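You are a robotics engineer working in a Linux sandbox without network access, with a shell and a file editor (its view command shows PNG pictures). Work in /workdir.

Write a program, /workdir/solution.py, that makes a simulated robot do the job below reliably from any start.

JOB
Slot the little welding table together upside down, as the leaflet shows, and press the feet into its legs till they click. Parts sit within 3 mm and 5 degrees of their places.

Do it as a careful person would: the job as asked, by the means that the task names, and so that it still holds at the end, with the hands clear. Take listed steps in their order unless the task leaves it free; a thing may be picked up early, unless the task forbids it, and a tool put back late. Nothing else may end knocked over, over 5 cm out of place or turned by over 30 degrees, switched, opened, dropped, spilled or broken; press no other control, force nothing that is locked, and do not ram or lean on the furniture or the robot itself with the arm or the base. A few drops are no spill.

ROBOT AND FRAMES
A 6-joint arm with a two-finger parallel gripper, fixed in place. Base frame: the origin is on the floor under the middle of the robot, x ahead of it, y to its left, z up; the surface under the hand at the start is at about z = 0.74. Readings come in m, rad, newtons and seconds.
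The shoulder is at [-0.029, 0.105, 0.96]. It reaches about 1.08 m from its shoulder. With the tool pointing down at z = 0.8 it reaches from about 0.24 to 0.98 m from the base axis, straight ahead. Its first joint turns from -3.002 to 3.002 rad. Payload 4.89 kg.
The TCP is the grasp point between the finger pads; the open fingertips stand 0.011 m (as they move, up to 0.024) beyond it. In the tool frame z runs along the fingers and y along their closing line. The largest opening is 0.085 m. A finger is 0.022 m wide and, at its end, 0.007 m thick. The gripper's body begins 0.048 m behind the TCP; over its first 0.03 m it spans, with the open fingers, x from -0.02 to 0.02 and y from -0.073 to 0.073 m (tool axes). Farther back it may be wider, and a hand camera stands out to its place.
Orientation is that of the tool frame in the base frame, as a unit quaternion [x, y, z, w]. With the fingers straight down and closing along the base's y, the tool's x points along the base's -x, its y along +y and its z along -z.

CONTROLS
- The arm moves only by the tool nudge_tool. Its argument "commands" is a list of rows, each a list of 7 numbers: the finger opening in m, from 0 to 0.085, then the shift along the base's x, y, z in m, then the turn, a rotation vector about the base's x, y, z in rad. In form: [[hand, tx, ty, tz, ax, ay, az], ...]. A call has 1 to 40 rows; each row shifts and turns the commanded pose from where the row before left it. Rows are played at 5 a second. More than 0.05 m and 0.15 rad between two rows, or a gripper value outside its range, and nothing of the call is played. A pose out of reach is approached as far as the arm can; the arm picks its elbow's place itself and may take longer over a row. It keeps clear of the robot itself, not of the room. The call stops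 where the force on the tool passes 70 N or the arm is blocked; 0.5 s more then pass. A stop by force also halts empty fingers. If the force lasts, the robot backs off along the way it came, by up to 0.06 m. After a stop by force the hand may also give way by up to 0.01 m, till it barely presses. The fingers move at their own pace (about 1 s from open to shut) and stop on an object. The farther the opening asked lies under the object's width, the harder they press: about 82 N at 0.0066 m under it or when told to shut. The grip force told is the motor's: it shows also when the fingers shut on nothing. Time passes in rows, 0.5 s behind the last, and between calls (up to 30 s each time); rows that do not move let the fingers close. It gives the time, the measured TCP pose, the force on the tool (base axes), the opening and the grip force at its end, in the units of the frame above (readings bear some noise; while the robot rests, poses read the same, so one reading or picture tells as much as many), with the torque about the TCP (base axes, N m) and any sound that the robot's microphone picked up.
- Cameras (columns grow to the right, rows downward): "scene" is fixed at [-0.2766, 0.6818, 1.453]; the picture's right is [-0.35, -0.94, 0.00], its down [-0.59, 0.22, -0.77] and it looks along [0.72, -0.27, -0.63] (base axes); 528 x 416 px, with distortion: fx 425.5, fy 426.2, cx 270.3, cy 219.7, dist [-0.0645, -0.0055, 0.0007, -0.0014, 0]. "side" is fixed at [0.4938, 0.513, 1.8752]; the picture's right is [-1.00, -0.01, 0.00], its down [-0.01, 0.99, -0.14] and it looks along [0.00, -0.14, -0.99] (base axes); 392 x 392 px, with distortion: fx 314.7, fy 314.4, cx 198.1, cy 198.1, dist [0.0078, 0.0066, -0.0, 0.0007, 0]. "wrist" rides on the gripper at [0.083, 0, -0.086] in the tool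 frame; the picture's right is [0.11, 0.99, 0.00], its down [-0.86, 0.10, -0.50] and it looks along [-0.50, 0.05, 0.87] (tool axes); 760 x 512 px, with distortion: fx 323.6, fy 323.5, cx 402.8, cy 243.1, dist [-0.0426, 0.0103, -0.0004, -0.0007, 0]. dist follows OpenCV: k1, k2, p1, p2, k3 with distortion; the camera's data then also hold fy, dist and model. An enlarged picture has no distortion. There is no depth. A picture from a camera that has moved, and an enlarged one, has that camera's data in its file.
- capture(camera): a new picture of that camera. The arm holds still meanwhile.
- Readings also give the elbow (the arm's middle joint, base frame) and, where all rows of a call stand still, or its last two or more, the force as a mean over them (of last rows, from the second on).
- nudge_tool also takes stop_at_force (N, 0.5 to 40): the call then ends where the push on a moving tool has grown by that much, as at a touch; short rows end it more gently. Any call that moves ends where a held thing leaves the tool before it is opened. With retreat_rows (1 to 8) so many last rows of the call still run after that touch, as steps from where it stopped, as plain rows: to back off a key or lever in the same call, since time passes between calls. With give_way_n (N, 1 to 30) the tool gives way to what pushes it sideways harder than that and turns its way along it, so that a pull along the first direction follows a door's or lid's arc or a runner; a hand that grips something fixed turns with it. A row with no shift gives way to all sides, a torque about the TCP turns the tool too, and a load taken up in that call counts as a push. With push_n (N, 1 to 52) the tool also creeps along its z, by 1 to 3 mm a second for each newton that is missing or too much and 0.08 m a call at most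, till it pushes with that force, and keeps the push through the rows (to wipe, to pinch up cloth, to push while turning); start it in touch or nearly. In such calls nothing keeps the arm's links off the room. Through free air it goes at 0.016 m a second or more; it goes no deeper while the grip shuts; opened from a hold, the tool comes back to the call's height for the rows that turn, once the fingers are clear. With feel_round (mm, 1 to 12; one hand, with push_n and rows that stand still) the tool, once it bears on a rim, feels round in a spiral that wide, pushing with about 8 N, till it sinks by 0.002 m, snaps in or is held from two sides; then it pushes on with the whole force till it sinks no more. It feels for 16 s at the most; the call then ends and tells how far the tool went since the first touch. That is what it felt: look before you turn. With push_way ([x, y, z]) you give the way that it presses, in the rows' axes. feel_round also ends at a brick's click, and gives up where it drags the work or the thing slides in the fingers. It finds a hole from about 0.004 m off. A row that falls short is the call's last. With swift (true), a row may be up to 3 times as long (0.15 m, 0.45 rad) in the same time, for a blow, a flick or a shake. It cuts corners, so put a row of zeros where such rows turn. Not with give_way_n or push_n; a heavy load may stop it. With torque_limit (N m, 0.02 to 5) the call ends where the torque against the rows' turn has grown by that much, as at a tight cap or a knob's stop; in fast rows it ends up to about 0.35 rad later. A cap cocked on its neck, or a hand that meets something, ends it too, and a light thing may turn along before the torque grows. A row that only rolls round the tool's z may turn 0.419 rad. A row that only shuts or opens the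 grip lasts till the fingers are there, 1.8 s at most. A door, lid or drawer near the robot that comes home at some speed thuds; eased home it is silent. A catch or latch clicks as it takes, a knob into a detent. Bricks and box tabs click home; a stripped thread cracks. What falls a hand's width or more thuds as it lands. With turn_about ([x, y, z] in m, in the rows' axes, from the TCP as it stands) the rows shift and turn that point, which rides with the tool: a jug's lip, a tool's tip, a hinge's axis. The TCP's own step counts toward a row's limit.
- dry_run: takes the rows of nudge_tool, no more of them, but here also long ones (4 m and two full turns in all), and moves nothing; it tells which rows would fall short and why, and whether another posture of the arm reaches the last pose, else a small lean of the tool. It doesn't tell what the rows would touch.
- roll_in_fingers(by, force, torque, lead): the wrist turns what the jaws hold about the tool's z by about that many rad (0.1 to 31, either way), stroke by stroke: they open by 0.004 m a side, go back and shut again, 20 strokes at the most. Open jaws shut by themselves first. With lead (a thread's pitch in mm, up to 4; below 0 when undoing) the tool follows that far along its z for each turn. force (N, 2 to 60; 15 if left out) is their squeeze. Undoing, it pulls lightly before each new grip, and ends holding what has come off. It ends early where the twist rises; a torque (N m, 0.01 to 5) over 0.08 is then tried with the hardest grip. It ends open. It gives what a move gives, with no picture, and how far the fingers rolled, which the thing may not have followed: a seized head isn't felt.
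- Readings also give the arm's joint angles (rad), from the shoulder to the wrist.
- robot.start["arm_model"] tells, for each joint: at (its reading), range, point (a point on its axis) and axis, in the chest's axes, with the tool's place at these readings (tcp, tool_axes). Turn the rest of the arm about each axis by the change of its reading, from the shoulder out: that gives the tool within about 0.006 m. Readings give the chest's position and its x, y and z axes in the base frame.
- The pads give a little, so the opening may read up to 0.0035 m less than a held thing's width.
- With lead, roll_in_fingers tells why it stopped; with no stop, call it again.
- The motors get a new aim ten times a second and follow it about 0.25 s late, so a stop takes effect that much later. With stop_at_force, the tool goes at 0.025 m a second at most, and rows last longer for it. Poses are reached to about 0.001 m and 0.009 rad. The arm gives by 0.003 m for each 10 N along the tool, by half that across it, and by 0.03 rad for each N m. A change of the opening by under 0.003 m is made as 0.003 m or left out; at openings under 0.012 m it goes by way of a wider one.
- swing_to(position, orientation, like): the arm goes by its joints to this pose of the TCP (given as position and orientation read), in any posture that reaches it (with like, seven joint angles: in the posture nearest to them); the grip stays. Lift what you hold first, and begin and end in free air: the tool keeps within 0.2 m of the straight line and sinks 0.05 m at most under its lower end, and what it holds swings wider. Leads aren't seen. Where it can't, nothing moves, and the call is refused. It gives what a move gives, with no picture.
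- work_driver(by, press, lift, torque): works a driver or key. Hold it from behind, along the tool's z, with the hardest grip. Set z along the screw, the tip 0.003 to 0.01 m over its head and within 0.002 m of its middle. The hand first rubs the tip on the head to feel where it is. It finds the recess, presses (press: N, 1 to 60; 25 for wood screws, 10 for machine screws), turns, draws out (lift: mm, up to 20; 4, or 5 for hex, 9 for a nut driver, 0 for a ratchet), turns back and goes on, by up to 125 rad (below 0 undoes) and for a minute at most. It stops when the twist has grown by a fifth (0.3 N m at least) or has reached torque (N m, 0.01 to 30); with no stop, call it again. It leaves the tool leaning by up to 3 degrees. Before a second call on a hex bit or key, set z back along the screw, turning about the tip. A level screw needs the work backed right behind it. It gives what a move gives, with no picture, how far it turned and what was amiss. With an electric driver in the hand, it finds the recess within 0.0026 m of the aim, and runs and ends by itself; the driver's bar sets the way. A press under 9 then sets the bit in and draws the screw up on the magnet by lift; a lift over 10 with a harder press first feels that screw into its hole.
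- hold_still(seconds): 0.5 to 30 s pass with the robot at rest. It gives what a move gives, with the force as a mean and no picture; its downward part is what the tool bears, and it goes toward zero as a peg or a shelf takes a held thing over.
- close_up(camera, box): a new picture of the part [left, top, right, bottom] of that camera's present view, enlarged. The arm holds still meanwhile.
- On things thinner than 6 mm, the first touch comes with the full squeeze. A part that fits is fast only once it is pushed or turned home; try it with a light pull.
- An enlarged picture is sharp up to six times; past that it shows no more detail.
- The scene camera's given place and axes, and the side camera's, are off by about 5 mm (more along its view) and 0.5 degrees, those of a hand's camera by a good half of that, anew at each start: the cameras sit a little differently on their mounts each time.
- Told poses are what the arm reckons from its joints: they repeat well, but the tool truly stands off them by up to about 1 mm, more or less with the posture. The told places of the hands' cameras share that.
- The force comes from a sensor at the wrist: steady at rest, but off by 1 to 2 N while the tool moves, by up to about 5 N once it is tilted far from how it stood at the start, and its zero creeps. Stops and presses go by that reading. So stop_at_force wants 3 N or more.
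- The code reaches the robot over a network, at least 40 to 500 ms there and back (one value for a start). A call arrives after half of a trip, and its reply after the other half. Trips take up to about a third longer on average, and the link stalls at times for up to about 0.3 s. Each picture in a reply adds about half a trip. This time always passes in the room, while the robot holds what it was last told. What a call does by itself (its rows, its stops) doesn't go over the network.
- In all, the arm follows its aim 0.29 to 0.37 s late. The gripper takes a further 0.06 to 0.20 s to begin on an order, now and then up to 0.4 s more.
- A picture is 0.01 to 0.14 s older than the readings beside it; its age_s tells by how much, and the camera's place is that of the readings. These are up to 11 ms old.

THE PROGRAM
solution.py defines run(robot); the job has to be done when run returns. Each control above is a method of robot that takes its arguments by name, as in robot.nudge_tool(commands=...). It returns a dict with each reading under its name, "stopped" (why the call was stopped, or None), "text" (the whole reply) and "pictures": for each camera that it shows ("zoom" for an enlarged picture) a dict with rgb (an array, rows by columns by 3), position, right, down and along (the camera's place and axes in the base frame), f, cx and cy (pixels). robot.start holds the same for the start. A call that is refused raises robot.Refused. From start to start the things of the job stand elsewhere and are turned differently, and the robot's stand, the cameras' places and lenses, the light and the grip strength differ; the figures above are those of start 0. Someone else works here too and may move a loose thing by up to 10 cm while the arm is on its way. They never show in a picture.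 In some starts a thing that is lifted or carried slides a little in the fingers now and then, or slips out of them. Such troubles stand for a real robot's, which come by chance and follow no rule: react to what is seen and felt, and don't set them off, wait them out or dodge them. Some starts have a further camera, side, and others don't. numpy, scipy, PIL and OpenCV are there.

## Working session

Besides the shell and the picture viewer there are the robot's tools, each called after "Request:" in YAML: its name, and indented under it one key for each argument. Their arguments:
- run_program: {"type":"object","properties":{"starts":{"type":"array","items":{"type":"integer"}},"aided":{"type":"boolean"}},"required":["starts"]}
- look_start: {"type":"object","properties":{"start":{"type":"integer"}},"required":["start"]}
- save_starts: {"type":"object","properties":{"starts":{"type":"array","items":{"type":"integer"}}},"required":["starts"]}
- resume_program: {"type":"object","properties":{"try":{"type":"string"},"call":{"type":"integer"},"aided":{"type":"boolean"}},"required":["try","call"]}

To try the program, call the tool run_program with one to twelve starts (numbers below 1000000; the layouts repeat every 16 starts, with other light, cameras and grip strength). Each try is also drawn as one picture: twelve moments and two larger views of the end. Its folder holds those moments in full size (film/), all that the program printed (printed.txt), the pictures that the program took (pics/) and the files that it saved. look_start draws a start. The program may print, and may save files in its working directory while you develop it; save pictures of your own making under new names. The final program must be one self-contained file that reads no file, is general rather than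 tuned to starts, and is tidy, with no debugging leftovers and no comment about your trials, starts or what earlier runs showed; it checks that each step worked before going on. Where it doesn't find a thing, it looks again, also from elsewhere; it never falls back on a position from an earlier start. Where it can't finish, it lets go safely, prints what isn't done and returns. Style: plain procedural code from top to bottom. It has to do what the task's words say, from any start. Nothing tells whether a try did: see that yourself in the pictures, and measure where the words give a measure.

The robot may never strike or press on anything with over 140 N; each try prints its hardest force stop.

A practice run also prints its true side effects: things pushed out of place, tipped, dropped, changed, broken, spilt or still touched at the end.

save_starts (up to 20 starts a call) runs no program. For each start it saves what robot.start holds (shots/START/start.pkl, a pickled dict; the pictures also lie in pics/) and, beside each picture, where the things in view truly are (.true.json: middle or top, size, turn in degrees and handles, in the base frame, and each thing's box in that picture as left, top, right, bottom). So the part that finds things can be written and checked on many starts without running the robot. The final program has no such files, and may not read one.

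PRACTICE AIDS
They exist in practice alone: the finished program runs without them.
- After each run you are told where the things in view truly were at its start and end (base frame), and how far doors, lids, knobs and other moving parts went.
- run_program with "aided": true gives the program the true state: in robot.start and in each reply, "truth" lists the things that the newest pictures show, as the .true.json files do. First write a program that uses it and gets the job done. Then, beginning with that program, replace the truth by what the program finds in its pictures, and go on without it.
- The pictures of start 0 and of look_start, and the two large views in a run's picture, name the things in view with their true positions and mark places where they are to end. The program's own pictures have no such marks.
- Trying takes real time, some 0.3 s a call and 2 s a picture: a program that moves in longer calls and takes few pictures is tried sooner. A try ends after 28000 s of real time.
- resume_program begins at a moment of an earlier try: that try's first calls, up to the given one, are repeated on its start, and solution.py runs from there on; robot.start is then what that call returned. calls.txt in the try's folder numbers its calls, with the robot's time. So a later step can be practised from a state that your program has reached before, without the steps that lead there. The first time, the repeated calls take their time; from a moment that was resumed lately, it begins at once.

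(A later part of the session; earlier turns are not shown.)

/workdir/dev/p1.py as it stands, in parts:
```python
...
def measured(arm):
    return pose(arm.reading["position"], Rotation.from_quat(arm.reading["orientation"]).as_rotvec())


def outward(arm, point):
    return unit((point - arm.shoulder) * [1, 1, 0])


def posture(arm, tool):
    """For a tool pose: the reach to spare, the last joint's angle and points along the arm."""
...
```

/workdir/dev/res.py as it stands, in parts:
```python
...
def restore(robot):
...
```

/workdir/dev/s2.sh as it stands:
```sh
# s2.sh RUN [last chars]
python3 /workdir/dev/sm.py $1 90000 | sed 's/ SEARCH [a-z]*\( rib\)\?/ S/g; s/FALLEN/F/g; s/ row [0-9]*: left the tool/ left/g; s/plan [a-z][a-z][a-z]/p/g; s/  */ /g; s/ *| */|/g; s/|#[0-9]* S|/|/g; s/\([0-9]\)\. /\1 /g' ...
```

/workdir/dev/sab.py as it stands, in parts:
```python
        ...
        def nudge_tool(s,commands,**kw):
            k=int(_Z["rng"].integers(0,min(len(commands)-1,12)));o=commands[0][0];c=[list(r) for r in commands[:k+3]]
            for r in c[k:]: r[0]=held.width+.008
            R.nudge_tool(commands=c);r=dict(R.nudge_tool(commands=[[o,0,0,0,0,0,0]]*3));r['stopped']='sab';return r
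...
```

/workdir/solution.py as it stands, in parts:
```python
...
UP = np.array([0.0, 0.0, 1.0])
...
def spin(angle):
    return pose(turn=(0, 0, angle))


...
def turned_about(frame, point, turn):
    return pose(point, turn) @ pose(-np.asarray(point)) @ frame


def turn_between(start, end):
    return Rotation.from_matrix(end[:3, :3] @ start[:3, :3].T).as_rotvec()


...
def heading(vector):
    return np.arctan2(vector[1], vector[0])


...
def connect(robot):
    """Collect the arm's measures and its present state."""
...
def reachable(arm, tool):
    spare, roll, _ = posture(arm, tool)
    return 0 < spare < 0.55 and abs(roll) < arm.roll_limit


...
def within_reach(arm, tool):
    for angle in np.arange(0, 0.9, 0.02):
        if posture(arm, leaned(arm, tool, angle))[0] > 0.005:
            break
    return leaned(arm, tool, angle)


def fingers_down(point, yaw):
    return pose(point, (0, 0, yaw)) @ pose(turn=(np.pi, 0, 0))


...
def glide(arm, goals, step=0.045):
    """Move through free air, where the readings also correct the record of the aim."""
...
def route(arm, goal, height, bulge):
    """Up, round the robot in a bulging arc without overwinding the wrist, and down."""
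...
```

Request:
run_program:
  starts: [311,312,313,314,315,316,317,318,319,320,321,322]
  aided: true

```text
start 311: the program ran to its end; ended at 1502 s after 677 calls; force stops 1, the hardest at 528 N; side effects: none; picture: runs/034_start311/film.png
truly, at the start (base frame, m): long rib middle [0.241, 0.714, 0.774], turned -49.0 degrees; cross rib middle [0.629, 0.357, 0.777], turned -49.0 degrees; table leg middle [0.314, 0.957, 0.801], turned -89.0 degrees; long rib middle [0.269, 0.739, 0.774], turned -49.0 degrees; cross rib middle [0.654, 0.329, 0.777], turned -49.0 degrees; table leg middle [0.447, 0.848, 0.801], turned -35.0 degrees; long rib middle [0.297, 0.763, 0.774], turned -49.0 degrees; cross rib middle [0.678, 0.301, 0.777], turned -49.0 degrees; table leg middle [0.501, 0.805, 0.801], turned -89.0 degrees; long rib middle [0.325, 0.788, 0.774], turned -49.0 degrees; cross rib middle [0.703, 0.273, 0.777], turned -49.0 degrees; table leg middle [0.384, 0.635, 0.801], turned -64.0 degrees; rubber foot middle [0.726, 0.509, 0.761], turned 89.0 degrees; rubber foot middle [0.467, 0.333, 0.761], turned -66.0 degrees; rubber foot middle [0.628, 0.14, 0.761], turned -37.0 degrees; rubber foot middle [0.844, 0.268, 0.761], turned 150.0 degrees
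truly, at the end (base frame, m): long rib middle [0.557, 0.601, 0.769], turned 133.0 degrees; cross rib middle [0.54, 0.682, 0.772], turned -47.0 degrees; table leg middle [0.688, 0.607, 0.809], turned -137.0 degrees; long rib middle [0.64, 0.678, 0.769], turned 133.0 degrees; cross rib middle [0.656, 0.558, 0.772], turned -47.0 degrees; table leg middle [0.604, 0.529, 0.809], turned -47.0 degrees; long rib middle [0.536, 0.582, 0.769], turned 133.0 degrees; cross rib middle [0.521, 0.703, 0.772], turned -47.0 degrees; table leg middle [0.572, 0.731, 0.809], turned -137.0 degrees; long rib middle [0.62, 0.659, 0.769], turned 133.0 degrees; cross rib middle [0.637, 0.578, 0.772], turned -47.0 degrees; table leg middle [0.489, 0.653, 0.809], turned -47.0 degrees; rubber foot middle [0.688, 0.607, 0.862], turned 95.0 degrees; rubber foot middle [0.572, 0.731, 0.862], turned 56.0 degrees; rubber foot middle [0.489, 0.653, 0.862], turned 10.0 degrees; rubber foot middle [0.604, 0.529, 0.862], turned 178.0 degrees

start 312: the program ran to its end; ended at 808 s after 407 calls; force stops 0; side effects: none; picture: runs/034_start312/film.png
truly, at the start (base frame, m): long rib middle [0.262, 0.612, 0.771], turned -46.0 degrees; cross rib middle [0.663, 0.275, 0.775], turned -46.0 degrees; table leg middle [0.48, 0.833, 0.8], turned -38.0 degrees; long rib middle [0.29, 0.639, 0.771], turned -46.0 degrees; cross rib middle [0.69, 0.247, 0.775], turned -46.0 degrees; table leg middle [0.394, 0.774, 0.8], turned -70.0 degrees; long rib middle [0.319, 0.666, 0.771], turned -46.0 degrees; cross rib middle [0.717, 0.218, 0.775], turned -46.0 degrees; table leg middle [0.483, 0.627, 0.8], turned -48.0 degrees; long rib middle [0.347, 0.694, 0.771], turned -46.0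 degrees; cross rib middle [0.745, 0.19, 0.775], turned -46.0 degrees; table leg middle [0.612, 0.625, 0.8], turned -93.0 degrees; rubber foot middle [0.503, 0.723, 0.758], turned 157.0 degrees; rubber foot middle [0.512, 0.274, 0.758], turned -154.0 degrees; rubber foot middle [0.773, 0.486, 0.758], turned 153.0 degrees; rubber foot middle [0.744, 0.416, 0.758], turned -2.0 degrees
truly, at the end (base frame, m): long rib middle [0.545, 0.39, 0.766], turned 173.0 degrees; cross rib middle [0.476, 0.444, 0.77], turned -7.0 degrees; table leg middle [0.646, 0.483, 0.808], turned -97.0 degrees; long rib middle [0.541, 0.361, 0.766], turned 173.0 degrees; cross rib middle [0.446, 0.447, 0.77], turned -7.0 degrees; table leg middle [0.469, 0.505, 0.808], turned -7.0 degrees; long rib middle [0.555, 0.48, 0.766], turned 173.0 degrees; cross rib middle [0.624, 0.426, 0.77], turned -7.0 degrees; table leg middle [0.454, 0.386, 0.808], turned -97.0 degrees; long rib middle [0.559, 0.509, 0.766], turned 173.0 degrees; cross rib middle [0.654, 0.422, 0.77], turned -7.0 degrees; table leg middle [0.633, 0.365, 0.808], turned -97.0 degrees; rubber foot middle [0.633, 0.365, 0.865], turned 98.0 degrees; rubber foot middle [0.469, 0.505, 0.865], turned -79.0 degrees; rubber foot middle [0.454, 0.386, 0.865], turned 125.0 degrees; rubber foot middle [0.646, 0.483, 0.865], turned -1.0 degrees

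start 313: the program ran to its end; ended at 1060 s after 457 calls; force stops 0; side effects: none; picture: runs/034_start313/film.png
truly, at the start (base frame, m): long rib middle [0.288, 0.676, 0.759], turned -44.0 degrees; cross rib middle [0.703, 0.35, 0.762], turned -44.0 degrees; table leg middle [0.398, 0.872, 0.786], turned -68.0 degrees; long rib middle [0.314, 0.702, 0.759], turned -44.0 degrees; cross rib middle [0.722, 0.316, 0.762], turned -45.0 degrees; table leg middle [0.409, 0.811, 0.786], turned -48.0 degrees; long rib middle [0.34, 0.729, 0.759], turned -44.0 degrees; cross rib middle [0.756, 0.298, 0.762], turned -44.0 degrees; table leg middle [0.426, 0.759, 0.786], turned -38.0 degrees; long rib middle [0.366, 0.755, 0.759], turned -44.0 degrees; cross rib middle [0.782, 0.272, 0.762], turned -44.0 degrees; table leg middle [0.452, 0.649, 0.786], turned -80.0 degrees; rubber foot middle [0.817, 0.525, 0.746], turned 32.0 degrees; rubber foot middle [0.446, 0.481, 0.746], turned 29.0 degrees; rubber foot middle [0.757, 0.508, 0.746], turned -88.0 degrees; rubber foot middle [0.926, 0.457, 0.746], turned -81.0 degrees
truly, at the end (base frame, m): long rib middle [0.539, 0.499, 0.754], turned -57.0 degrees; cross rib middle [0.536, 0.581, 0.757], turned -57.0 degrees; table leg middle [0.669, 0.484, 0.794], turned -57.0 degrees; long rib middle [0.516, 0.483, 0.754], turned -57.0 degrees; cross rib middle [0.521, 0.604, 0.757], turned -57.0 degrees; table leg middle [0.576, 0.624, 0.794], turned -57.0 degrees; long rib middle [0.61, 0.546, 0.754], turned -57.0 degrees; cross rib middle [0.614, 0.464, 0.757], turned -56.0 degrees; table leg middle [0.482, 0.562, 0.794], turned -57.0 degrees; long rib middle [0.634, 0.561, 0.754], turned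 -57.0 degrees; cross rib middle [0.629, 0.44, 0.757], turned -57.0 degrees; table leg middle [0.574, 0.421, 0.794], turned -57.0 degrees; rubber foot middle [0.574, 0.421, 0.847], turned 41.0 degrees; rubber foot middle [0.482, 0.562, 0.847], turned 26.0 degrees; rubber foot middle [0.576, 0.624, 0.847], turned -113.0 degrees; rubber foot middle [0.669, 0.484, 0.847], turned -67.0 degrees

start 314: the program ran to its end; ended at 937 s after 417 calls; force stops 0; side effects: none; picture: runs/034_start314/film.png
truly, at the start (base frame, m): long rib middle [0.341, 0.67, 0.763], turned -42.0 degrees; cross rib middle [0.765, 0.368, 0.767], turned -42.0 degrees; table leg middle [0.346, 0.885, 0.794], turned -49.0 degrees; long rib middle [0.369, 0.701, 0.763], turned -42.0 degrees; cross rib middle [0.796, 0.339, 0.767], turned -42.0 degrees; table leg middle [0.457, 0.804, 0.794], turned -24.0 degrees; long rib middle [0.398, 0.732, 0.763], turned -42.0 degrees; cross rib middle [0.827, 0.311, 0.767], turned -42.0 degrees; table leg middle [0.489, 0.761, 0.794], turned -26.0 degrees; long rib middle [0.426, 0.763, 0.763], turned -42.0 degrees; cross rib middle [0.858, 0.282, 0.767], turned -42.0 degrees; table leg middle [0.533, 0.75, 0.794], turned -31.0 degrees; rubber foot middle [1.024, 0.359, 0.748], turned -129.0 degrees; rubber foot middle [0.917, 0.404, 0.748], turned 127.0 degrees; rubber foot middle [0.619, 0.394, 0.748], turned 117.0 degrees; rubber foot middle [0.933, 0.235, 0.748], turned -166.0 degrees
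truly, at the end (base frame, m): long rib middle [0.62, 0.528, 0.758], turned 129.0 degrees; cross rib middle [0.608, 0.621, 0.762], turned -51.0 degrees; table leg middle [0.768, 0.523, 0.803], turned -51.0 degrees; long rib middle [0.595, 0.508, 0.758], turned 129.0 degrees; cross rib middle [0.588, 0.646, 0.762], turned -51.0 degrees; table leg middle [0.548, 0.593, 0.803], turned 39.0 degrees; long rib middle [0.696, 0.589, 0.758], turned 129.0 degrees; cross rib middle [0.708, 0.496, 0.762], turned -51.0 degrees; table leg middle [0.648, 0.674, 0.803], turned 39.0 degrees; long rib middle [0.721, 0.609, 0.758], turned 129.0 degrees; cross rib middle [0.728, 0.471, 0.762], turned -51.0 degrees; table leg middle [0.667, 0.443, 0.803], turned -51.0 degrees; rubber foot middle [0.768, 0.523, 0.863], turned -106.0 degrees; rubber foot middle [0.667, 0.443, 0.863], turned 149.0 degrees; rubber foot middle [0.648, 0.674, 0.863], turned 158.0 degrees; rubber foot middle [0.548, 0.593, 0.863], turned -141.0 degrees

start 315: the program ran to its end; ended at 899 s after 397 calls; force stops 0; side effects: none; picture: runs/034_start315/film.png
truly, at the start (base frame, m): long rib middle [0.316, 0.593, 0.759], turned -55.0 degrees; cross rib middle [0.66, 0.199, 0.762], turned -55.0 degrees; table leg middle [0.407, 0.791, 0.788], turned -36.0 degrees; long rib middle [0.349, 0.616, 0.759], turned -55.0 degrees; cross rib middle [0.683, 0.166, 0.762], turned -55.0 degrees; table leg middle [0.444, 0.686, 0.788], turned -65.0 degrees; long rib middle [0.382, 0.639, 0.759], turned -55.0 degrees; cross rib middle [0.706, 0.133, 0.762], turned -55.0 degrees; table leg middle [0.571, 0.699, 0.788], turned -81.0 degrees; long rib middle [0.415, 0.661, 0.759],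 turned -55.0 degrees; cross rib middle [0.729, 0.1, 0.762], turned -55.0 degrees; table leg middle [0.629, 0.59, 0.788], turned -35.0 degrees; rubber foot middle [0.754, 0.377, 0.745], turned -127.0 degrees; rubber foot middle [0.802, 0.24, 0.745], turned -160.0 degrees; rubber foot middle [0.983, 0.244, 0.745], turned -164.0 degrees; rubber foot middle [0.571, 0.038, 0.745], turned 172.0 degrees
truly, at the end (base frame, m): long rib middle [0.517, 0.394, 0.754], turned -110.0 degrees; cross rib middle [0.586, 0.45, 0.757], turned -110.0 degrees; table leg middle [0.534, 0.484, 0.797], turned -20.0 degrees; long rib middle [0.489, 0.404, 0.754], turned -110.0 degrees; cross rib middle [0.597, 0.478, 0.757], turned -110.0 degrees; table leg middle [0.471, 0.312, 0.797], turned -110.0 degrees; long rib middle [0.604, 0.362, 0.754], turned -110.0 degrees; cross rib middle [0.534, 0.306, 0.757], turned -110.0 degrees; table leg middle [0.586, 0.27, 0.797], turned -110.0 degrees; long rib middle [0.632, 0.352, 0.754], turned -110.0 degrees; cross rib middle [0.524, 0.278, 0.757], turned -110.0 degrees; table leg middle [0.649, 0.442, 0.797], turned -20.0 degrees; rubber foot middle [0.649, 0.442, 0.854], turned -68.0 degrees; rubber foot middle [0.534, 0.484, 0.854], turned -99.0 degrees; rubber foot middle [0.586, 0.27, 0.854], turned 176.0 degrees; rubber foot middle [0.471, 0.312, 0.854], turned 171.0 degrees

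start 316: the program ran to its end; ended at 1022 s after 425 calls; force stops 0; side effects: none; picture: runs/034_start316/film.png
truly, at the start (base frame, m): long rib middle [0.192, 0.631, 0.763], turned -45.0 degrees; cross rib middle [0.605, 0.304, 0.767], turned -45.0 degrees; table leg middle [0.209, 0.856, 0.791], turned -41.0 degrees; long rib middle [0.219, 0.658, 0.763], turned -45.0 degrees; cross rib middle [0.631, 0.277, 0.767], turned -45.0 degrees; table leg middle [0.366, 0.842, 0.791], turned -64.0 degrees; long rib middle [0.246, 0.685, 0.763], turned -45.0 degrees; cross rib middle [0.658, 0.251, 0.767], turned -45.0 degrees; table leg middle [0.357, 0.715, 0.791], turned -2.0 degrees; long rib middle [0.272, 0.712, 0.763], turned -45.0 degrees; cross rib middle [0.685, 0.224, 0.767], turned -45.0 degrees; table leg middle [0.427, 0.674, 0.791], turned 9.0 degrees; rubber foot middle [0.413, 0.312, 0.75], turned -163.0 degrees; rubber foot middle [0.719, 0.421, 0.75], turned -169.0 degrees; rubber foot middle [0.642, 0.406, 0.75], turned 151.0 degrees; rubber foot middle [0.543, 0.289, 0.75], turned -156.0 degrees
truly, at the end (base frame, m): long rib middle [0.487, 0.497, 0.758], turned 128.0 degrees; cross rib middle [0.477, 0.58, 0.762], turned -52.0 degrees; table leg middle [0.423, 0.556, 0.799], turned -52.0 degrees; long rib middle [0.464, 0.479, 0.758], turned 128.0 degrees; cross rib middle [0.459, 0.603, 0.762], turned -52.0 degrees; table leg middle [0.528, 0.42, 0.799], turned -52.0 degrees; long rib middle [0.555, 0.551, 0.758], turned 128.0 degrees; cross rib middle [0.565, 0.467, 0.762], turned -52.0 degrees; table leg middle [0.514, 0.627, 0.799], turned -52.0 degrees; long rib middle [0.578, 0.568, 0.758], turned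 128.0 degrees; cross rib middle [0.582, 0.445, 0.762], turned -52.0 degrees; table leg middle [0.619, 0.491, 0.799], turned 38.0 degrees; rubber foot middle [0.514, 0.627, 0.853], turned -155.0 degrees; rubber foot middle [0.423, 0.556, 0.853], turned -157.0 degrees; rubber foot middle [0.528, 0.42, 0.853], turned 132.0 degrees; rubber foot middle [0.619, 0.491, 0.853], turned -77.0 degrees

start 317: the program ran to its end; ended at 847 s after 408 calls; force stops 0; side effects: none; picture: runs/034_start317/film.png
truly, at the start (base frame, m): long rib middle [0.183, 0.64, 0.77], turned -44.0 degrees; cross rib middle [0.597, 0.322, 0.774], turned -44.0 degrees; table leg middle [0.409, 0.785, 0.801], turned -26.0 degrees; long rib middle [0.212, 0.67, 0.77], turned -44.0 degrees; cross rib middle [0.626, 0.293, 0.774], turned -44.0 degrees; table leg middle [0.242, 0.81, 0.801], turned -91.0 degrees; long rib middle [0.241, 0.699, 0.77], turned -44.0 degrees; cross rib middle [0.656, 0.264, 0.774], turned -44.0 degrees; table leg middle [0.34, 0.733, 0.801], turned -48.0 degrees; long rib middle [0.27, 0.728, 0.77], turned -44.0 degrees; cross rib middle [0.685, 0.235, 0.774], turned -44.0 degrees; table leg middle [0.387, 0.691, 0.801], turned -5.0 degrees; rubber foot middle [0.329, 0.393, 0.756], turned -133.0 degrees; rubber foot middle [0.574, 0.606, 0.756], turned 78.0 degrees; rubber foot middle [0.88, 0.285, 0.756], turned -64.0 degrees; rubber foot middle [0.433, 0.257, 0.756], turned -19.0 degrees
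truly, at the end (base frame, m): long rib middle [0.446, 0.459, 0.765], turned 142.0 degrees; cross rib middle [0.413, 0.545, 0.769], turned -38.0 degrees; table leg middle [0.363, 0.505, 0.809], turned -38.0 degrees; long rib middle [0.427, 0.435, 0.765], turned 142.0 degrees; cross rib middle [0.389, 0.563, 0.769], turned -38.0 degrees; table leg middle [0.44, 0.604, 0.809], turned -128.0 degrees; long rib middle [0.504, 0.534, 0.765], turned 142.0 degrees; cross rib middle [0.537, 0.448, 0.769], turned -38.0 degrees; table leg middle [0.588, 0.489, 0.809], turned -38.0 degrees; long rib middle [0.523, 0.558, 0.765], turned 142.0 degrees; cross rib middle [0.561, 0.429, 0.769], turned -38.0 degrees; table leg middle [0.511, 0.389, 0.809], turned 52.0 degrees; rubber foot middle [0.363, 0.505, 0.868], turned -123.0 degrees; rubber foot middle [0.511, 0.389, 0.868], turned 83.0 degrees; rubber foot middle [0.588, 0.489, 0.868], turned -30.0 degrees; rubber foot middle [0.44, 0.604, 0.868], turned 20.0 degrees

start 318: the program ran to its end; ended at 964 s after 448 calls; force stops 0; side effects: none; picture: runs/034_start318/film.png
truly, at the start (base frame, m): long rib middle [0.373, 0.548, 0.767], turned -57.0 degrees; cross rib middle [0.704, 0.14, 0.771], turned -57.0 degrees; table leg middle [0.42, 0.756, 0.796], turned -33.0 degrees; long rib middle [0.406, 0.569, 0.767], turned -57.0 degrees; cross rib middle [0.725, 0.107, 0.771], turned -57.0 degrees; table leg middle [0.594, 0.647, 0.796], turned -37.0 degrees; long rib middle [0.438, 0.59, 0.767], turned -57.0 degrees; cross rib middle [0.741, 0.072, 0.771], turned -58.0 degrees; table leg middle [0.527, 0.613, 0.796], turned -46.0 degrees; long rib middle [0.47, 0.61, 0.767], turned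 -57.0 degrees; cross rib middle [0.768, 0.031, 0.771], turned -68.0 degrees; table leg middle [0.598, 0.593, 0.796], turned -79.0 degrees; rubber foot middle [0.75, 0.258, 0.754], turned -19.0 degrees; rubber foot middle [1.011, 0.164, 0.754], turned -133.0 degrees; rubber foot middle [0.688, -0.05, 0.754], turned -132.0 degrees; rubber foot middle [0.88, -0.034, 0.754], turned -11.0 degrees
truly, at the end (base frame, m): long rib middle [0.58, 0.312, 0.762], turned -96.0 degrees; cross rib middle [0.632, 0.379, 0.766], turned -96.0 degrees; table leg middle [0.575, 0.4, 0.803], turned -96.0 degrees; long rib middle [0.551, 0.315, 0.762], turned -97.0 degrees; cross rib middle [0.635, 0.408, 0.766], turned -97.0 degrees; table leg middle [0.556, 0.226, 0.803], turned -97.0 degrees; long rib middle [0.667, 0.302, 0.762], turned -97.0 degrees; cross rib middle [0.615, 0.234, 0.766], turned -96.0 degrees; table leg middle [0.692, 0.387, 0.803], turned -96.0 degrees; long rib middle [0.696, 0.299, 0.762], turned -97.0 degrees; cross rib middle [0.612, 0.205, 0.766], turned -97.0 degrees; table leg middle [0.672, 0.213, 0.803], turned -97.0 degrees; rubber foot middle [0.556, 0.226, 0.859], turned -15.0 degrees; rubber foot middle [0.672, 0.213, 0.859], turned -144.0 degrees; rubber foot middle [0.692, 0.387, 0.859], turned -115.0 degrees; rubber foot middle [0.575, 0.4, 0.859], turned -6.0 degrees

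start 319: the program ran to its end; ended at 1410 s after 571 calls; force stops 0; side effects: none; picture: runs/034_start319/film.png
truly, at the start (base frame, m): long rib middle [0.225, 0.659, 0.764], turned -46.0 degrees; cross rib middle [0.628, 0.328, 0.768], turned -46.0 degrees; table leg middle [0.227, 0.872, 0.795], turned -73.0 degrees; long rib middle [0.255, 0.688, 0.764], turned -46.0 degrees; cross rib middle [0.657, 0.298, 0.768], turned -46.0 degrees; table leg middle [0.325, 0.824, 0.795], turned -47.0 degrees; long rib middle [0.285, 0.716, 0.764], turned -46.0 degrees; cross rib middle [0.685, 0.268, 0.768], turned -46.0 degrees; table leg middle [0.388, 0.774, 0.795], turned -33.0 degrees; long rib middle [0.315, 0.745, 0.764], turned -46.0 degrees; cross rib middle [0.714, 0.238, 0.768], turned -46.0 degrees; table leg middle [0.444, 0.71, 0.795], turned -40.0 degrees; rubber foot middle [0.41, 0.431, 0.75], turned 166.0 degrees; rubber foot middle [0.475, 0.327, 0.75], turned -11.0 degrees; rubber foot middle [0.567, 0.349, 0.75], turned 7.0 degrees; rubber foot middle [0.743, 0.489, 0.75], turned -118.0 degrees
truly, at the end (base frame, m): long rib middle [0.483, 0.491, 0.759], turned 134.0 degrees; cross rib middle [0.463, 0.581, 0.763], turned -46.0 degrees; table leg middle [0.628, 0.499, 0.804], turned -136.0 degrees; long rib middle [0.46, 0.469, 0.759], turned 134.0 degrees; cross rib middle [0.441, 0.604, 0.763], turned -46.0 degrees; table leg middle [0.538, 0.411, 0.804], turned 134.0 degrees; long rib middle [0.552, 0.557, 0.759], turned 134.0 degrees; cross rib middle [0.572, 0.467, 0.763], turned -46.0 degrees; table leg middle [0.406, 0.549, 0.804], turned 44.0 degrees; long rib middle [0.574, 0.579, 0.759], turned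 134.0 degrees; cross rib middle [0.594, 0.444, 0.763], turned -46.0 degrees; table leg middle [0.497, 0.636, 0.804], turned -46.0 degrees; rubber foot middle [0.497, 0.636, 0.864], turned 167.0 degrees; rubber foot middle [0.406, 0.549, 0.864], turned 9.0 degrees; rubber foot middle [0.628, 0.499, 0.864], turned -40.0 degrees; rubber foot middle [0.538, 0.411, 0.864], turned -122.0 degrees

start 320: the program ran to its end; ended at 902 s after 412 calls; force stops 0; side effects: none; picture: runs/034_start320/film.png
truly, at the start (base frame, m): long rib middle [0.299, 0.649, 0.767], turned -56.0 degrees; cross rib middle [0.64, 0.256, 0.771], turned -56.0 degrees; table leg middle [0.451, 0.839, 0.799], turned -50.0 degrees; long rib middle [0.336, 0.668, 0.767], turned -56.0 degrees; cross rib middle [0.663, 0.221, 0.771], turned -56.0 degrees; table leg middle [0.538, 0.771, 0.799], turned -72.0 degrees; long rib middle [0.369, 0.696, 0.767], turned -56.0 degrees; cross rib middle [0.687, 0.186, 0.771], turned -56.0 degrees; table leg middle [0.484, 0.71, 0.799], turned -99.0 degrees; long rib middle [0.4, 0.725, 0.767], turned -56.0 degrees; cross rib middle [0.711, 0.151, 0.771], turned -56.0 degrees; table leg middle [0.538, 0.716, 0.799], turned -90.0 degrees; rubber foot middle [0.57, 0.106, 0.753], turned -139.0 degrees; rubber foot middle [0.848, 0.292, 0.753], turned -128.0 degrees; rubber foot middle [0.468, 0.272, 0.753], turned -39.0 degrees; rubber foot middle [0.883, 0.201, 0.753], turned -137.0 degrees
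truly, at the end (base frame, m): long rib middle [0.569, 0.412, 0.762], turned 145.0 degrees; cross rib middle [0.53, 0.497, 0.766], turned -35.0 degrees; table leg middle [0.713, 0.45, 0.807], turned -34.0 degrees; long rib middle [0.55, 0.385, 0.762], turned 145.0 degrees; cross rib middle [0.504, 0.515, 0.766], turned -35.0 degrees; table leg middle [0.639, 0.344, 0.807], turned -34.0 degrees; long rib middle [0.624, 0.491, 0.762], turned 145.0 degrees; cross rib middle [0.662, 0.406, 0.766], turned -35.0 degrees; table leg middle [0.481, 0.453, 0.807], turned -36.0 degrees; long rib middle [0.642, 0.517, 0.762], turned 145.0 degrees; cross rib middle [0.688, 0.388, 0.766], turned -35.0 degrees; table leg middle [0.554, 0.558, 0.807], turned -125.0 degrees; rubber foot middle [0.554, 0.558, 0.868], turned -84.0 degrees; rubber foot middle [0.639, 0.344, 0.868], turned -90.0 degrees; rubber foot middle [0.713, 0.45, 0.868], turned 0.0 degrees; rubber foot middle [0.481, 0.453, 0.868], turned -85.0 degrees

start 321: the program ran to its end; ended at 1102 s after 524 calls; force stops 0; side effects: none; picture: runs/034_start321/film.png
truly, at the start (base frame, m): long rib middle [0.27, 0.598, 0.76], turned -55.0 degrees; cross rib middle [0.616, 0.21, 0.764], turned -55.0 degrees; table leg middle [0.438, 0.809, 0.792], turned -50.0 degrees; long rib middle [0.305, 0.623, 0.76], turned -55.0 degrees; cross rib middle [0.64, 0.175, 0.764], turned -55.0 degrees; table leg middle [0.555, 0.648, 0.792], turned -36.0 degrees; long rib middle [0.34, 0.647, 0.76], turned -55.0 degrees; cross rib middle [0.664, 0.14, 0.764], turned -55.0 degrees; table leg middle [0.455, 0.711, 0.792], turned -61.0 degrees; long rib middle [0.375, 0.671, 0.76], turned -55.0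 degrees; cross rib middle [0.688, 0.105, 0.764], turned -55.0 degrees; table leg middle [0.487, 0.602, 0.792], turned -25.0 degrees; rubber foot middle [0.831, 0.131, 0.745], turned 149.0 degrees; rubber foot middle [0.82, 0.035, 0.745], turned 169.0 degrees; rubber foot middle [0.482, 0.121, 0.745], turned -173.0 degrees; rubber foot middle [0.714, 0.312, 0.745], turned 83.0 degrees
truly, at the end (base frame, m): long rib middle [0.547, 0.385, 0.755], turned 141.0 degrees; cross rib middle [0.514, 0.474, 0.759], turned -38.0 degrees; table leg middle [0.542, 0.535, 0.8], turned -38.0 degrees; long rib middle [0.527, 0.36, 0.755], turned 141.0 degrees; cross rib middle [0.489, 0.494, 0.759], turned -38.0 degrees; table leg middle [0.461, 0.434, 0.8], turned -39.0 degrees; long rib middle [0.608, 0.462, 0.755], turned 141.0 degrees; cross rib middle [0.641, 0.373, 0.759], turned -39.0 degrees; table leg middle [0.695, 0.414, 0.8], turned -38.0 degrees; long rib middle [0.628, 0.487, 0.755], turned 142.0 degrees; cross rib middle [0.666, 0.353, 0.759], turned -39.0 degrees; table leg middle [0.614, 0.312, 0.8], turned -39.0 degrees; rubber foot middle [0.542, 0.535, 0.862], turned -164.0 degrees; rubber foot middle [0.461, 0.434, 0.862], turned -137.0 degrees; rubber foot middle [0.614, 0.312, 0.862], turned -116.0 degrees; rubber foot middle [0.695, 0.414, 0.862], turned 87.0 degrees

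start 322: the program ran to its end; ended at 777 s after 382 calls; force stops 0; side effects: none; picture: runs/034_start322/film.png
truly, at the start (base frame, m): long rib middle [0.196, 0.709, 0.758], turned -47.0 degrees; cross rib middle [0.592, 0.373, 0.762], turned -47.0 degrees; table leg middle [0.246, 0.914, 0.79], turned -56.0 degrees; long rib middle [0.228, 0.738, 0.758], turned -47.0 degrees; cross rib middle [0.621, 0.341, 0.762], turned -47.0 degrees; table leg middle [0.4, 0.917, 0.79], turned -9.0 degrees; long rib middle [0.26, 0.768, 0.758], turned -47.0 degrees; cross rib middle [0.65, 0.309, 0.762], turned -47.0 degrees; table leg middle [0.382, 0.849, 0.79], turned -46.0 degrees; long rib middle [0.292, 0.797, 0.758], turned -47.0 degrees; cross rib middle [0.68, 0.278, 0.762], turned -47.0 degrees; table leg middle [0.426, 0.762, 0.79], turned -58.0 degrees; rubber foot middle [0.42, 0.421, 0.743], turned 118.0 degrees; rubber foot middle [0.702, 0.448, 0.743], turned -92.0 degrees; rubber foot middle [0.465, 0.322, 0.743], turned 35.0 degrees; rubber foot middle [0.819, 0.414, 0.743], turned 174.0 degrees
truly, at the end (base frame, m): long rib middle [0.48, 0.497, 0.752], turned 158.0 degrees; cross rib middle [0.422, 0.574, 0.756], turned -22.0 degrees; table leg middle [0.566, 0.447, 0.798], turned -21.0 degrees; long rib middle [0.468, 0.467, 0.752], turned 158.0 degrees; cross rib middle [0.392, 0.586, 0.756], turned -22.0 degrees; table leg middle [0.614, 0.569, 0.798], turned -22.0 degrees; long rib middle [0.516, 0.59, 0.752], turned 158.0 degrees; cross rib middle [0.574, 0.513, 0.756], turned -22.0 degrees; table leg middle [0.43, 0.641, 0.798], turned -22.0 degrees; long rib middle [0.528, 0.62, 0.752], turned 158.0 degrees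; cross rib middle [0.604, 0.501, 0.756], turned -22.0 degrees; table leg middle [0.383, 0.519, 0.798], turned -22.0 degrees; rubber foot middle [0.383, 0.519, 0.861], turned 147.0 degrees; rubber foot middle [0.566, 0.447, 0.861], turned -46.0 degrees; rubber foot middle [0.43, 0.641, 0.861], turned 80.0 degrees; rubber foot middle [0.614, 0.569, 0.861], turned -135.0 degrees
```

```bash
cd /workdir; cp dev/clean_032.txt solution.py; sh dev/s2.sh 034 330 | cut -c1-480; n=$(grep -n -i "passed\|70 N\|blocked" runs/034_start311/log.txt | head -1 | cut -d: -f1); echo line $n; sed -n "$((n-16)),$((n+3))p" runs/034_start311/log.txt | sed 's/  */ /g' | cut -c1-190
```

```text
034_start311 plans 23 grip 27.4 clicks 4|...p 0.46 -0.89 17|#611 row 1: the force on the tool passed its limit at 528|#612 look foo 0.0 -0.0 0.0 0.0|#613 reach|#614 row 1: the arm was blocked hand on something outsid|#615 look foo 0.0 -0.0 0.0 0.0|#617 look foo 0.3 -0.1 0.0 -0.1|#621 MOVED|#627 CHECK 0.86 -0.4 0.24 0.95 -0.1 -0.3 -0.5 0.|#676 DONE|#677 FINAL 0.8 0.6 0.5 0 
034_start312 plans 16 grip 43.7 clicks 4|#406 DONE|#407 FINAL 1.8 1 0.6 0 
034_start313 plans 16 grip 26.5 clicks 4|#109 RIM 0.3 0.5 8.9|#112 REGRIP 0.09|#192 look cro 1.0 1.4 -0.2 2.4|#202 CHECK 0.96 -0.12 -0.25 -0.41 0.3 -0.2 -0.7 0.|#376 pushed foo 6.96|#434 pushed foo 5.9452|#456 DONE|#457 FINAL 1.2 1 0.8 0 
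034_start314 plans 17 grip 31.3 clicks 4|#52 pushed lon 2.4796|#75 pushed lon 2.8424|#91 left|#91 LOST long rib 0.15|#106 CHECK 0.16 0.03 0.99 0.33 7.9 2.7 7.4 0.|#216 pushed cro 3.2927|#416 DONE|#417 FINAL 1.7 1.3 0.5 0 
034_start315 plans 16 grip 22.2 clicks 4|#145 pushed cro 3.8755|#185 pushed cro 17.0577|#188 REGRIP 17.20|#396 DONE|#397 FINAL 1.1 1 1 0 
034_start316 plans 16 grip 55.3 clicks 4|#85 NEWLEG 0.22 0.67 0.84 0.65 0|#424 DONE|#425 FINAL 0.7 1.3 0.8 0 
034_start317 plans 16 grip 30.8 clicks 4|#407 DONE|#408 FINAL 1 0.8 2 0 
034_start318 plans 18 grip 42.7 clicks 4|#140 STUCK True|#211 p 0.89 0.0 -69|#231 LEVER True|#233 reach|#247 F 0.93 -1.4 0.1 1 4.|#258 REGRIP -0.27|#447 DONE|#448 FINAL 1.4 1.6 1.2 0 
034_start319 plans 19 grip 47.3 clicks 4|...0.8 -1.2 0.3|#347 0.0851 0.1 {'heard': 'thud'}|#354 CHECK 0.41 -0.36 -0.27 5.36 89.4 -83.7 -43.2 90.|#364 F 0.90 0.7 1.4 0.3 90.|#368 END 0.09 0.35|#368 END 0.27 0.72|#368 p 0.41 0.99 -20|#379 SHIFTED True 0|#394 F 0.93 -0.7 0.3 0.2 90.|#398 END 0.27 0.22|#398 END 0.26 0.69|#398 p 0.26 0.89 -19|#570 DONE|#571 FINAL 1.3 1.6 0.9 0 
034_start320 plans 16 grip 83.2 clicks 4|#323 pushed foo 7.6778|#328 pushed foo 6.5105|#368 pushed foo 7.9218|#373 pushed foo 7.8135|#378 pushed foo 9.0828|#411 DONE|#412 FINAL 0.8 1.2 0.9 0 
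034_start321 plans 16 grip 37.9 clicks 4|#55 RIM -1.3 -0.2 -3.2|#58 REGRIP 3.65|#135 RIM 0.3 -0.4 -2.9|#138 REGRIP 7.03|#353 NOCLICK -3.6 -2.6 38.8|#401 NOCLICK -1.9 -0.7 33.9|#449 NOCLICK -3.1 0.7 33.6|#497 NOCLICK -2.3 0.2 32.5|#523 DONE|#524 FINAL 0.7 1.1 1.1 0 
034_start322 plans 16 grip 63.6 clicks 4|#381 DONE|#382 FINAL 1.3 1.2 1.4 0 
line 750
inhand 1.0218 [ 0.44 0.15 -0.51] [-0.54 1.45 0. ] T [-1. 0. 0.3 0. ]
 #598 1354.6 3 [0.481, 0.6911, 0.8894] [-1.3, -0.9, 0.9] [0.14, 0.03, 0.15] 0.0264 26.9 
 #599 1358.1 14 [0.4809, 0.6921, 0.8748] [-0.8, -0.5, 2.3] [0.08, 0.02, 0.09] 0.0264 27.1 stopped in row 14: F r 
pushed 0 0 0.6015
 #600 1359.3 2 [0.4811, 0.6919, 0.8748] [-1.4, 0.0, 6.8] [0.08, -0.07, 0.09] 0.0264 27.2 
 #601 1360.5 2 [0.481, 0.6922, 0.8747] [-1.1, -0.8, 10.7] [0.01, -0.13, 0.06] 0.0264 27.1 
 #602 1361.7 2 [0.4811, 0.6918, 0.8746] [-1.8, 0.4, 14.4] [0.04, -0.14, 0.1] 0.0264 26.5 
 #603 1362.9 2 [0.481, 0.6924, 0.8744] [-1.1, -1.5, 18.8] [-0.02, -0.18, 0.09] 0.0264 27.3 
 #604 1364.0 2 [0.4811, 0.6922, 0.8744] [-1.7, 0.3, 20.6] [-0.05, -0.24, 0.05] 0.0264 26.6 
 #605 1365.2 2 [0.4811, 0.6921, 0.8744] [-1.9, 0.1, 24.2] [-0.05, -0.32, 0.07] 0.0264 26.4 
 #606 1366.4 2 [0.4807, 0.6923, 0.8732] [-2.2, -0.6, 26.6] [-0.11, -0.3, 0.1] 0.0264 26.7 {'heard': 'snap'}
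click [-2.2, -0.6, 26.6]
 #607 1367.4 1 [0.4818, 0.6915, 0.8738] [0.3, 0.2, 5.4] [0.2, -0.21, 0.19] 0.0264 26.7 
 #608 1369.6 3 [0.4817, 0.6915, 0.8738] [-0.7, -1.1, 1.0] [0.16, 0.08, 0.14] 0.0384 0.1 
 #609 1371.0 3 [0.4817, 0.6916, 0.9165] [-0.9, -0.3, 0.6] [0.08, 0.03, 0.05] 0.0384 0.0 
 #610 1372.4 3 [0.4817, 0.6913, 0.9198] [-1.0, -0.6, 0.7] [0.1, 0.01, 0.08] 0.0384 0.0 
 #611 1375.0 3 [0.5024, 0.7052, 0.8138] [14.8, 136.0, 249.3] [26.47, 41.94, 7.08] 0.0672 0.1 stopped in row 1: the force on the tool passed its limit at 528 N (the readings are from after th
 #612 picture
look 0.0 [-0. 0. 0.]
 #613 1379.4 31 [0.5631, 0.7276, 0.8267] [15.7, 7.8, 23.8] [-0.2, 0.25, -0.78] 0.0812 0.1 {'out of reach, approached as far as the arm can': "row 2 (row 2: the arm would meet the robot's bod
```

```bash
cd /workdir; grep -n "#61[0-9] \|#620 " runs/034_start311/log.txt | sed 's/  */ /g' | cut -c1-420; grep -n "^  log(\|log(f'  #" dev/hook.py | cut -c1-600; ls runs/034_start311 runs/034_start311/film | tr '\n' ' '; python3 dev/sm.py 034 90000 | head -1 | sed 's/  */ /g' | cut -c1-1500
```

```text
749: #610 1372.4 3 [0.4817, 0.6913, 0.9198] [-1.0, -0.6, 0.7] [0.1, 0.01, 0.08] 0.0384 0.0 
750: #611 1375.0 3 [0.5024, 0.7052, 0.8138] [14.8, 136.0, 249.3] [26.47, 41.94, 7.08] 0.0672 0.1 stopped in row 1: the force on the tool passed its limit at 528 N (the readings are from after the stop); the {'stops so far': '1, the hardest at 528 N'}
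751: #612 picture
753: #613 1379.4 31 [0.5631, 0.7276, 0.8267] [15.7, 7.8, 23.8] [-0.2, 0.25, -0.78] 0.0812 0.1 {'out of reach, approached as far as the arm can': "row 2 (row 2: the arm would meet the robot's body; short by 0.006 m and 0.122 rad)", 'the forearm leant on something, up to 35 N': '', 'stops so far': '1, the hardest at 528 N'}
754: #614 1380.1 24 [0.5651, 0.7279, 0.8277] [1.9, 2.5, -7.4] [0.17, -1.25, -0.35] 0.0844 0.1 stopped in row 1: the arm was blocked (hand on something outside); the commanded pose is now the measured one {'stops so far': '2, the hardest at 528 N'}
755: #615 picture
757: #616 1387.3 30 [0.5372, 0.6924, 1.0267] [-0.8, -0.1, -0.2] [0.0, -0.15, -0.05] 0.0853 0.0 {'stops so far': '2, the hardest at 528 N'}
758: #617 picture
760: #618 1392.9 22 [0.5341, 0.6173, 1.0013] [-1.0, -0.4, 0.4] [0.04, -0.15, -0.05] 0.0853 0.0 {'stops so far': '2, the hardest at 528 N'}
761: #619 picture
762: #620 1399.6 28 [0.5733, 0.5833, 1.0016] [-0.9, -0.2, 0.0] [0.02, -0.13, -0.05] 0.0853 0.0 {'stops so far': '2, the hardest at 528 N'}
15:                log(f'  #{s.n}',r['clock'],len(kw.get('commands',[])),r['position'],r['ft_force'],r['ft_torque'],r['grip_width'],r['finger_force'],(r['stopped'] or '')[:110].replace('the force on the tool changed by as much as was asked; the commanded pose now lies on the ','F '),ex or '')
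21:    _V.append(dict(n=_X.get('n'),pic={k:x for k,x in picture.items() if k!='rgb'},grip=arm.reading['grip_width'],truth=_X.get('truth')));log(f'  #{_X.get("n")} picture')
runs/034_start311: calls.txt dbg.pkl film film.png log.txt pics printed.txt solution.py  runs/034_start311/film: 00_0s.png 01_49s.png 02_124s.png 03_180s.png 04_272s.png 05_376s.png 06_466s.png 07_650s.png 08_893s.png 09_1106s.png 10_1330s.png 11_1502s.png 034_start311 plans 23 grip 27.4 clicks 4 | #122 row 7: left the tool| #122 STUCK False | #178 plan lon 0.73 0.0 -67 | #195 LEVER True | #204 SEARCH long rib | #261 row 9: left the tool| #261 STUCK False | #284 pushed cro 16.6894 | #287 REGRIP 16.75 | #322 plan cro 0.77 0.0 -67 | #341 LEVER True | #350 SEARCH cross rib | #369 pushed cro 2.0972 | #484 SEARCH foot | #515 NOCLICK -2.3 -1.6 33.7 | #546 row 9: left the tool| #546 STUCK False | #555 SEARCH foot | #561 FALLEN 0.92 0.5 -0.3 -0.2 180. | #561 plan foo -0.2 -0.81 17 | #563 look foo 0.5 0.5 -0.0 0.4 | #571 SHIFTED True 0 | #580 SEARCH foot | #586 FALLEN 0.81 0.3 -0.5 0.5 90. | #586 plan foo 0.46 -0.89 17 | #611 row 1: the force on the tool passed its limit at 528 | #612 look foo 0.0 -0.0 0.0 0.0 | #613 reach | #614 row 1: the arm was blocked hand on something outsid | #615 look foo 0.0 -0.0 0.0 0.0 | #617 look foo 0.3 -0.1 0.0 -0.1 | #621 MOVED | #627 CHECK 0.86 -0.4 0.24 0.95 -0.1 -0.3 -0.5 0. | #676 DONE | #677 FINAL 0.8 0.6 0.5 0. 
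```

```bash
cd /workdir; cat > /tmp/x9.py <<'EOF'
def run(robot):
    arm,bench=restore(robot)
    r=arm.reading
    print(r['joint angles'],r['elbow'],np.round(robot.start['arm_model']['range'],2).tolist())
    t=measured(arm);print(t[:3].round(2).tolist(),posture(arm,t)[:2],outward(arm,t[:3,3]),arm.shoulder)
    for o in (0.038,0.085):
        print(robot.dry_run(commands=[[o,0,0,0,0,0,0]]*3)['text'][:300])
    r=robot.nudge_tool(commands=[[0.085,0,0,0,0,0,0]]*3);print(r['text'][:900])
EOF
python3 dev/res.py 034_start311 /tmp/x9.py
```

```text
(no output)
```

Request:
resume_program:
  try: "034_start311"
  call: 610
  aided: true

```text
start 311: the program ran to its end; ended at 1378 s after 4 calls; force stops 1, the hardest at 297 N; side effects: pressed on ts long holder with the arm or base; pressed on fitting bench with the arm or base; picture: runs/035_start311/film.png
truly, at the start (base frame, m): long rib middle [0.241, 0.714, 0.774], turned -49.0 degrees; cross rib middle [0.629, 0.357, 0.777], turned -49.0 degrees; table leg middle [0.314, 0.957, 0.801], turned -89.0 degrees; long rib middle [0.269, 0.739, 0.774], turned -49.0 degrees; cross rib middle [0.654, 0.329, 0.777], turned -49.0 degrees; table leg middle [0.447, 0.848, 0.801], turned -35.0 degrees; long rib middle [0.297, 0.763, 0.774], turned -49.0 degrees; cross rib middle [0.678, 0.301, 0.777], turned -49.0 degrees; table leg middle [0.501, 0.805, 0.801], turned -89.0 degrees; long rib middle [0.325, 0.788, 0.774], turned -49.0 degrees; cross rib middle [0.703, 0.273, 0.777], turned -49.0 degrees; table leg middle [0.384, 0.635, 0.801], turned -64.0 degrees; rubber foot middle [0.726, 0.509, 0.761], turned 89.0 degrees; rubber foot middle [0.467, 0.333, 0.761], turned -66.0 degrees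; rubber foot middle [0.628, 0.14, 0.761], turned -37.0 degrees; rubber foot middle [0.844, 0.268, 0.761], turned 150.0 degrees
truly, at the end (base frame, m): long rib middle [0.575, 0.563, 0.769], turned 144.0 degrees; cross rib middle [0.543, 0.639, 0.772], turned -36.0 degrees; table leg middle [0.703, 0.594, 0.809], turned -126.0 degrees; long rib middle [0.642, 0.655, 0.769], turned 144.0 degrees; cross rib middle [0.681, 0.539, 0.772], turned -36.0 degrees; table leg middle [0.636, 0.502, 0.809], turned -36.0 degrees; long rib middle [0.559, 0.54, 0.769], turned 144.0 degrees; cross rib middle [0.52, 0.655, 0.772], turned -36.0 degrees; table leg middle [0.565, 0.693, 0.809], turned -126.0 degrees; long rib middle [0.626, 0.632, 0.769], turned 144.0 degrees; cross rib middle [0.658, 0.556, 0.772], turned -36.0 degrees; table leg middle [0.498, 0.601, 0.809], turned -36.0 degrees; rubber foot middle [0.795, 0.568, 0.761], turned 87.0 degrees; rubber foot middle [0.565, 0.693, 0.862], turned 67.0 degrees; rubber foot middle [0.498, 0.601, 0.862], turned 21.0 degrees; rubber foot middle [0.844, 0.268, 0.761], turned 150.0 degrees
[1.124, 0.965, 0.0, 1.08, 2.121, 2.669, 1.485] [0.205, 0.3181, 1.2021] [[-2.97, 2.97], [-1.66, 1.95], [0.0, 0.0], [0.03, 2.86], [-1.15, 4.76], [-2.97, 2.97], [-3.05, 3.05]]
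[[-0.42, 0.4, 0.82, 0.48], [0.18, 0.92, -0.35, 0.69], [-0.89, -0.0, -0.45, 0.92]] (np.float64(0.10838163847414739), np.float64(1.48541778686408)) [ 0.52  0.85 -0.  ] [0.06 0.   0.96]
every row is in reach
every row is in reach
clock: 1376.3
position: [0.5592, 0.6913, 0.9048]
orientation: [0.349, 0.626, 0.103, 0.69]
ft_force: [70.4, 19.7, 28.3]
mean force: [1.68, 0.19, -9.79]
ft_torque: [0.35, -0.46, -0.87]
grip_width: 0.0648
finger_force: 0.1
joint angles: [1.068, 1.756, 0.0, 0.017, 3.138, 2.998, 0.848]
elbow: [0.255, 0.3699, 0.8822]
joints allow a turn about the tool's z of: [0.0, 0.0]
the forearm leant on something, up to 527 N
chest position: [-0.005, -0.0093, 0.9599]
chest axes: [[1.0, 0.0003, 0.0058], [-0.0003, 0.9999, 0.0107], [-0.0058, -0.0107, 0.9999]]
hardest press of base, trunk or arm so far: 277 N
stops so far: 1, the hardest at 297 N
stopped in row 1: the force on the tool passed its limit at 297 N (the readings are from after the stop); the commanded pose is now the measured one
```

```bash
cd /workdir; cat dev/p[0-9].py > solution.py; cat >> solution.py <<'EOF'
def log(*a): pass
def run(robot):
    import pickle
    arm=connect(robot);R=[]
    for p in ((.48,.69,.92),(.33,.38,.82),(.55,.78,.8)):
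        p=np.array(p);o=outward(arm,p)
        glide(arm,route(arm,within_reach(arm,fingers_down(np.r_[p[:2]*.85,1.1],heading(-o))),1.1,0))
        for phi,slope,roll in product(np.arange(12)*np.pi/6,(.7,.85,1.0,1.15),np.arange(-2.4,2.5,.8)):
            up=fingers_down(p,heading(-o)-roll)
            t=turned_about(up,p,np.cross(spin(phi)[:3,:3]@o,UP)*slope)
            if not reachable(arm,t): continue
            way=[arm.aim,up,t]
            r=robot.dry_run(commands=[[.085,*(b[:3,3]-a[:3,3]),*turn_between(a,b)] for a,b in zip(way,way[1:])])
            R.append((t,phi,slope,roll,r['text']))
    pickle.dump((R,robot.start),open('map.pkl','wb'))
EOF
```

```text
(no output)
```

Request:
run_program:
  starts: [311]
  aided: true

```text
start 311: the program ran to its end; ended at 93 s after 581 calls; force stops 0; side effects: none; picture: runs/036_start311/film.png
truly, at the start (base frame, m): long rib middle [0.241, 0.714, 0.774], turned -49.0 degrees; cross rib middle [0.629, 0.357, 0.777], turned -49.0 degrees; table leg middle [0.314, 0.957, 0.801], turned -89.0 degrees; long rib middle [0.269, 0.739, 0.774], turned -49.0 degrees; cross rib middle [0.654, 0.329, 0.777], turned -49.0 degrees; table leg middle [0.447, 0.848, 0.801], turned -35.0 degrees; long rib middle [0.297, 0.763, 0.774], turned -49.0 degrees; cross rib middle [0.678, 0.301, 0.777], turned -49.0 degrees; table leg middle [0.501, 0.805, 0.801], turned -89.0 degrees; long rib middle [0.325, 0.788, 0.774], turned -49.0 degrees; cross rib middle [0.703, 0.273, 0.777], turned -49.0 degrees; table leg middle [0.384, 0.635, 0.801], turned -64.0 degrees; rubber foot middle [0.726, 0.509, 0.761], turned 89.0 degrees; rubber foot middle [0.467, 0.333, 0.761], turned -66.0 degrees; rubber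 foot middle [0.628, 0.14, 0.761], turned -37.0 degrees; rubber foot middle [0.844, 0.268, 0.761], turned 150.0 degrees
truly, at the end (base frame, m): long rib middle [0.241, 0.714, 0.774], turned -49.0 degrees; cross rib middle [0.629, 0.357, 0.777], turned -49.0 degrees; table leg middle [0.314, 0.957, 0.801], turned -89.0 degrees; long rib middle [0.269, 0.739, 0.774], turned -49.0 degrees; cross rib middle [0.654, 0.329, 0.777], turned -49.0 degrees; table leg middle [0.447, 0.848, 0.801], turned -35.0 degrees; long rib middle [0.297, 0.763, 0.774], turned -49.0 degrees; cross rib middle [0.678, 0.301, 0.777], turned -49.0 degrees; table leg middle [0.501, 0.805, 0.801], turned -89.0 degrees; long rib middle [0.325, 0.788, 0.774], turned -49.0 degrees; cross rib middle [0.703, 0.273, 0.777], turned -49.0 degrees; table leg middle [0.384, 0.635, 0.801], turned -64.0 degrees; rubber foot middle [0.726, 0.509, 0.761], turned 89.0 degrees; rubber foot middle [0.467, 0.333, 0.761], turned -66.0 degrees; rubber foot middle [0.628, 0.14, 0.761], turned -37.0 degrees; rubber foot middle [0.844, 0.268, 0.761], turned 150.0 degrees
```

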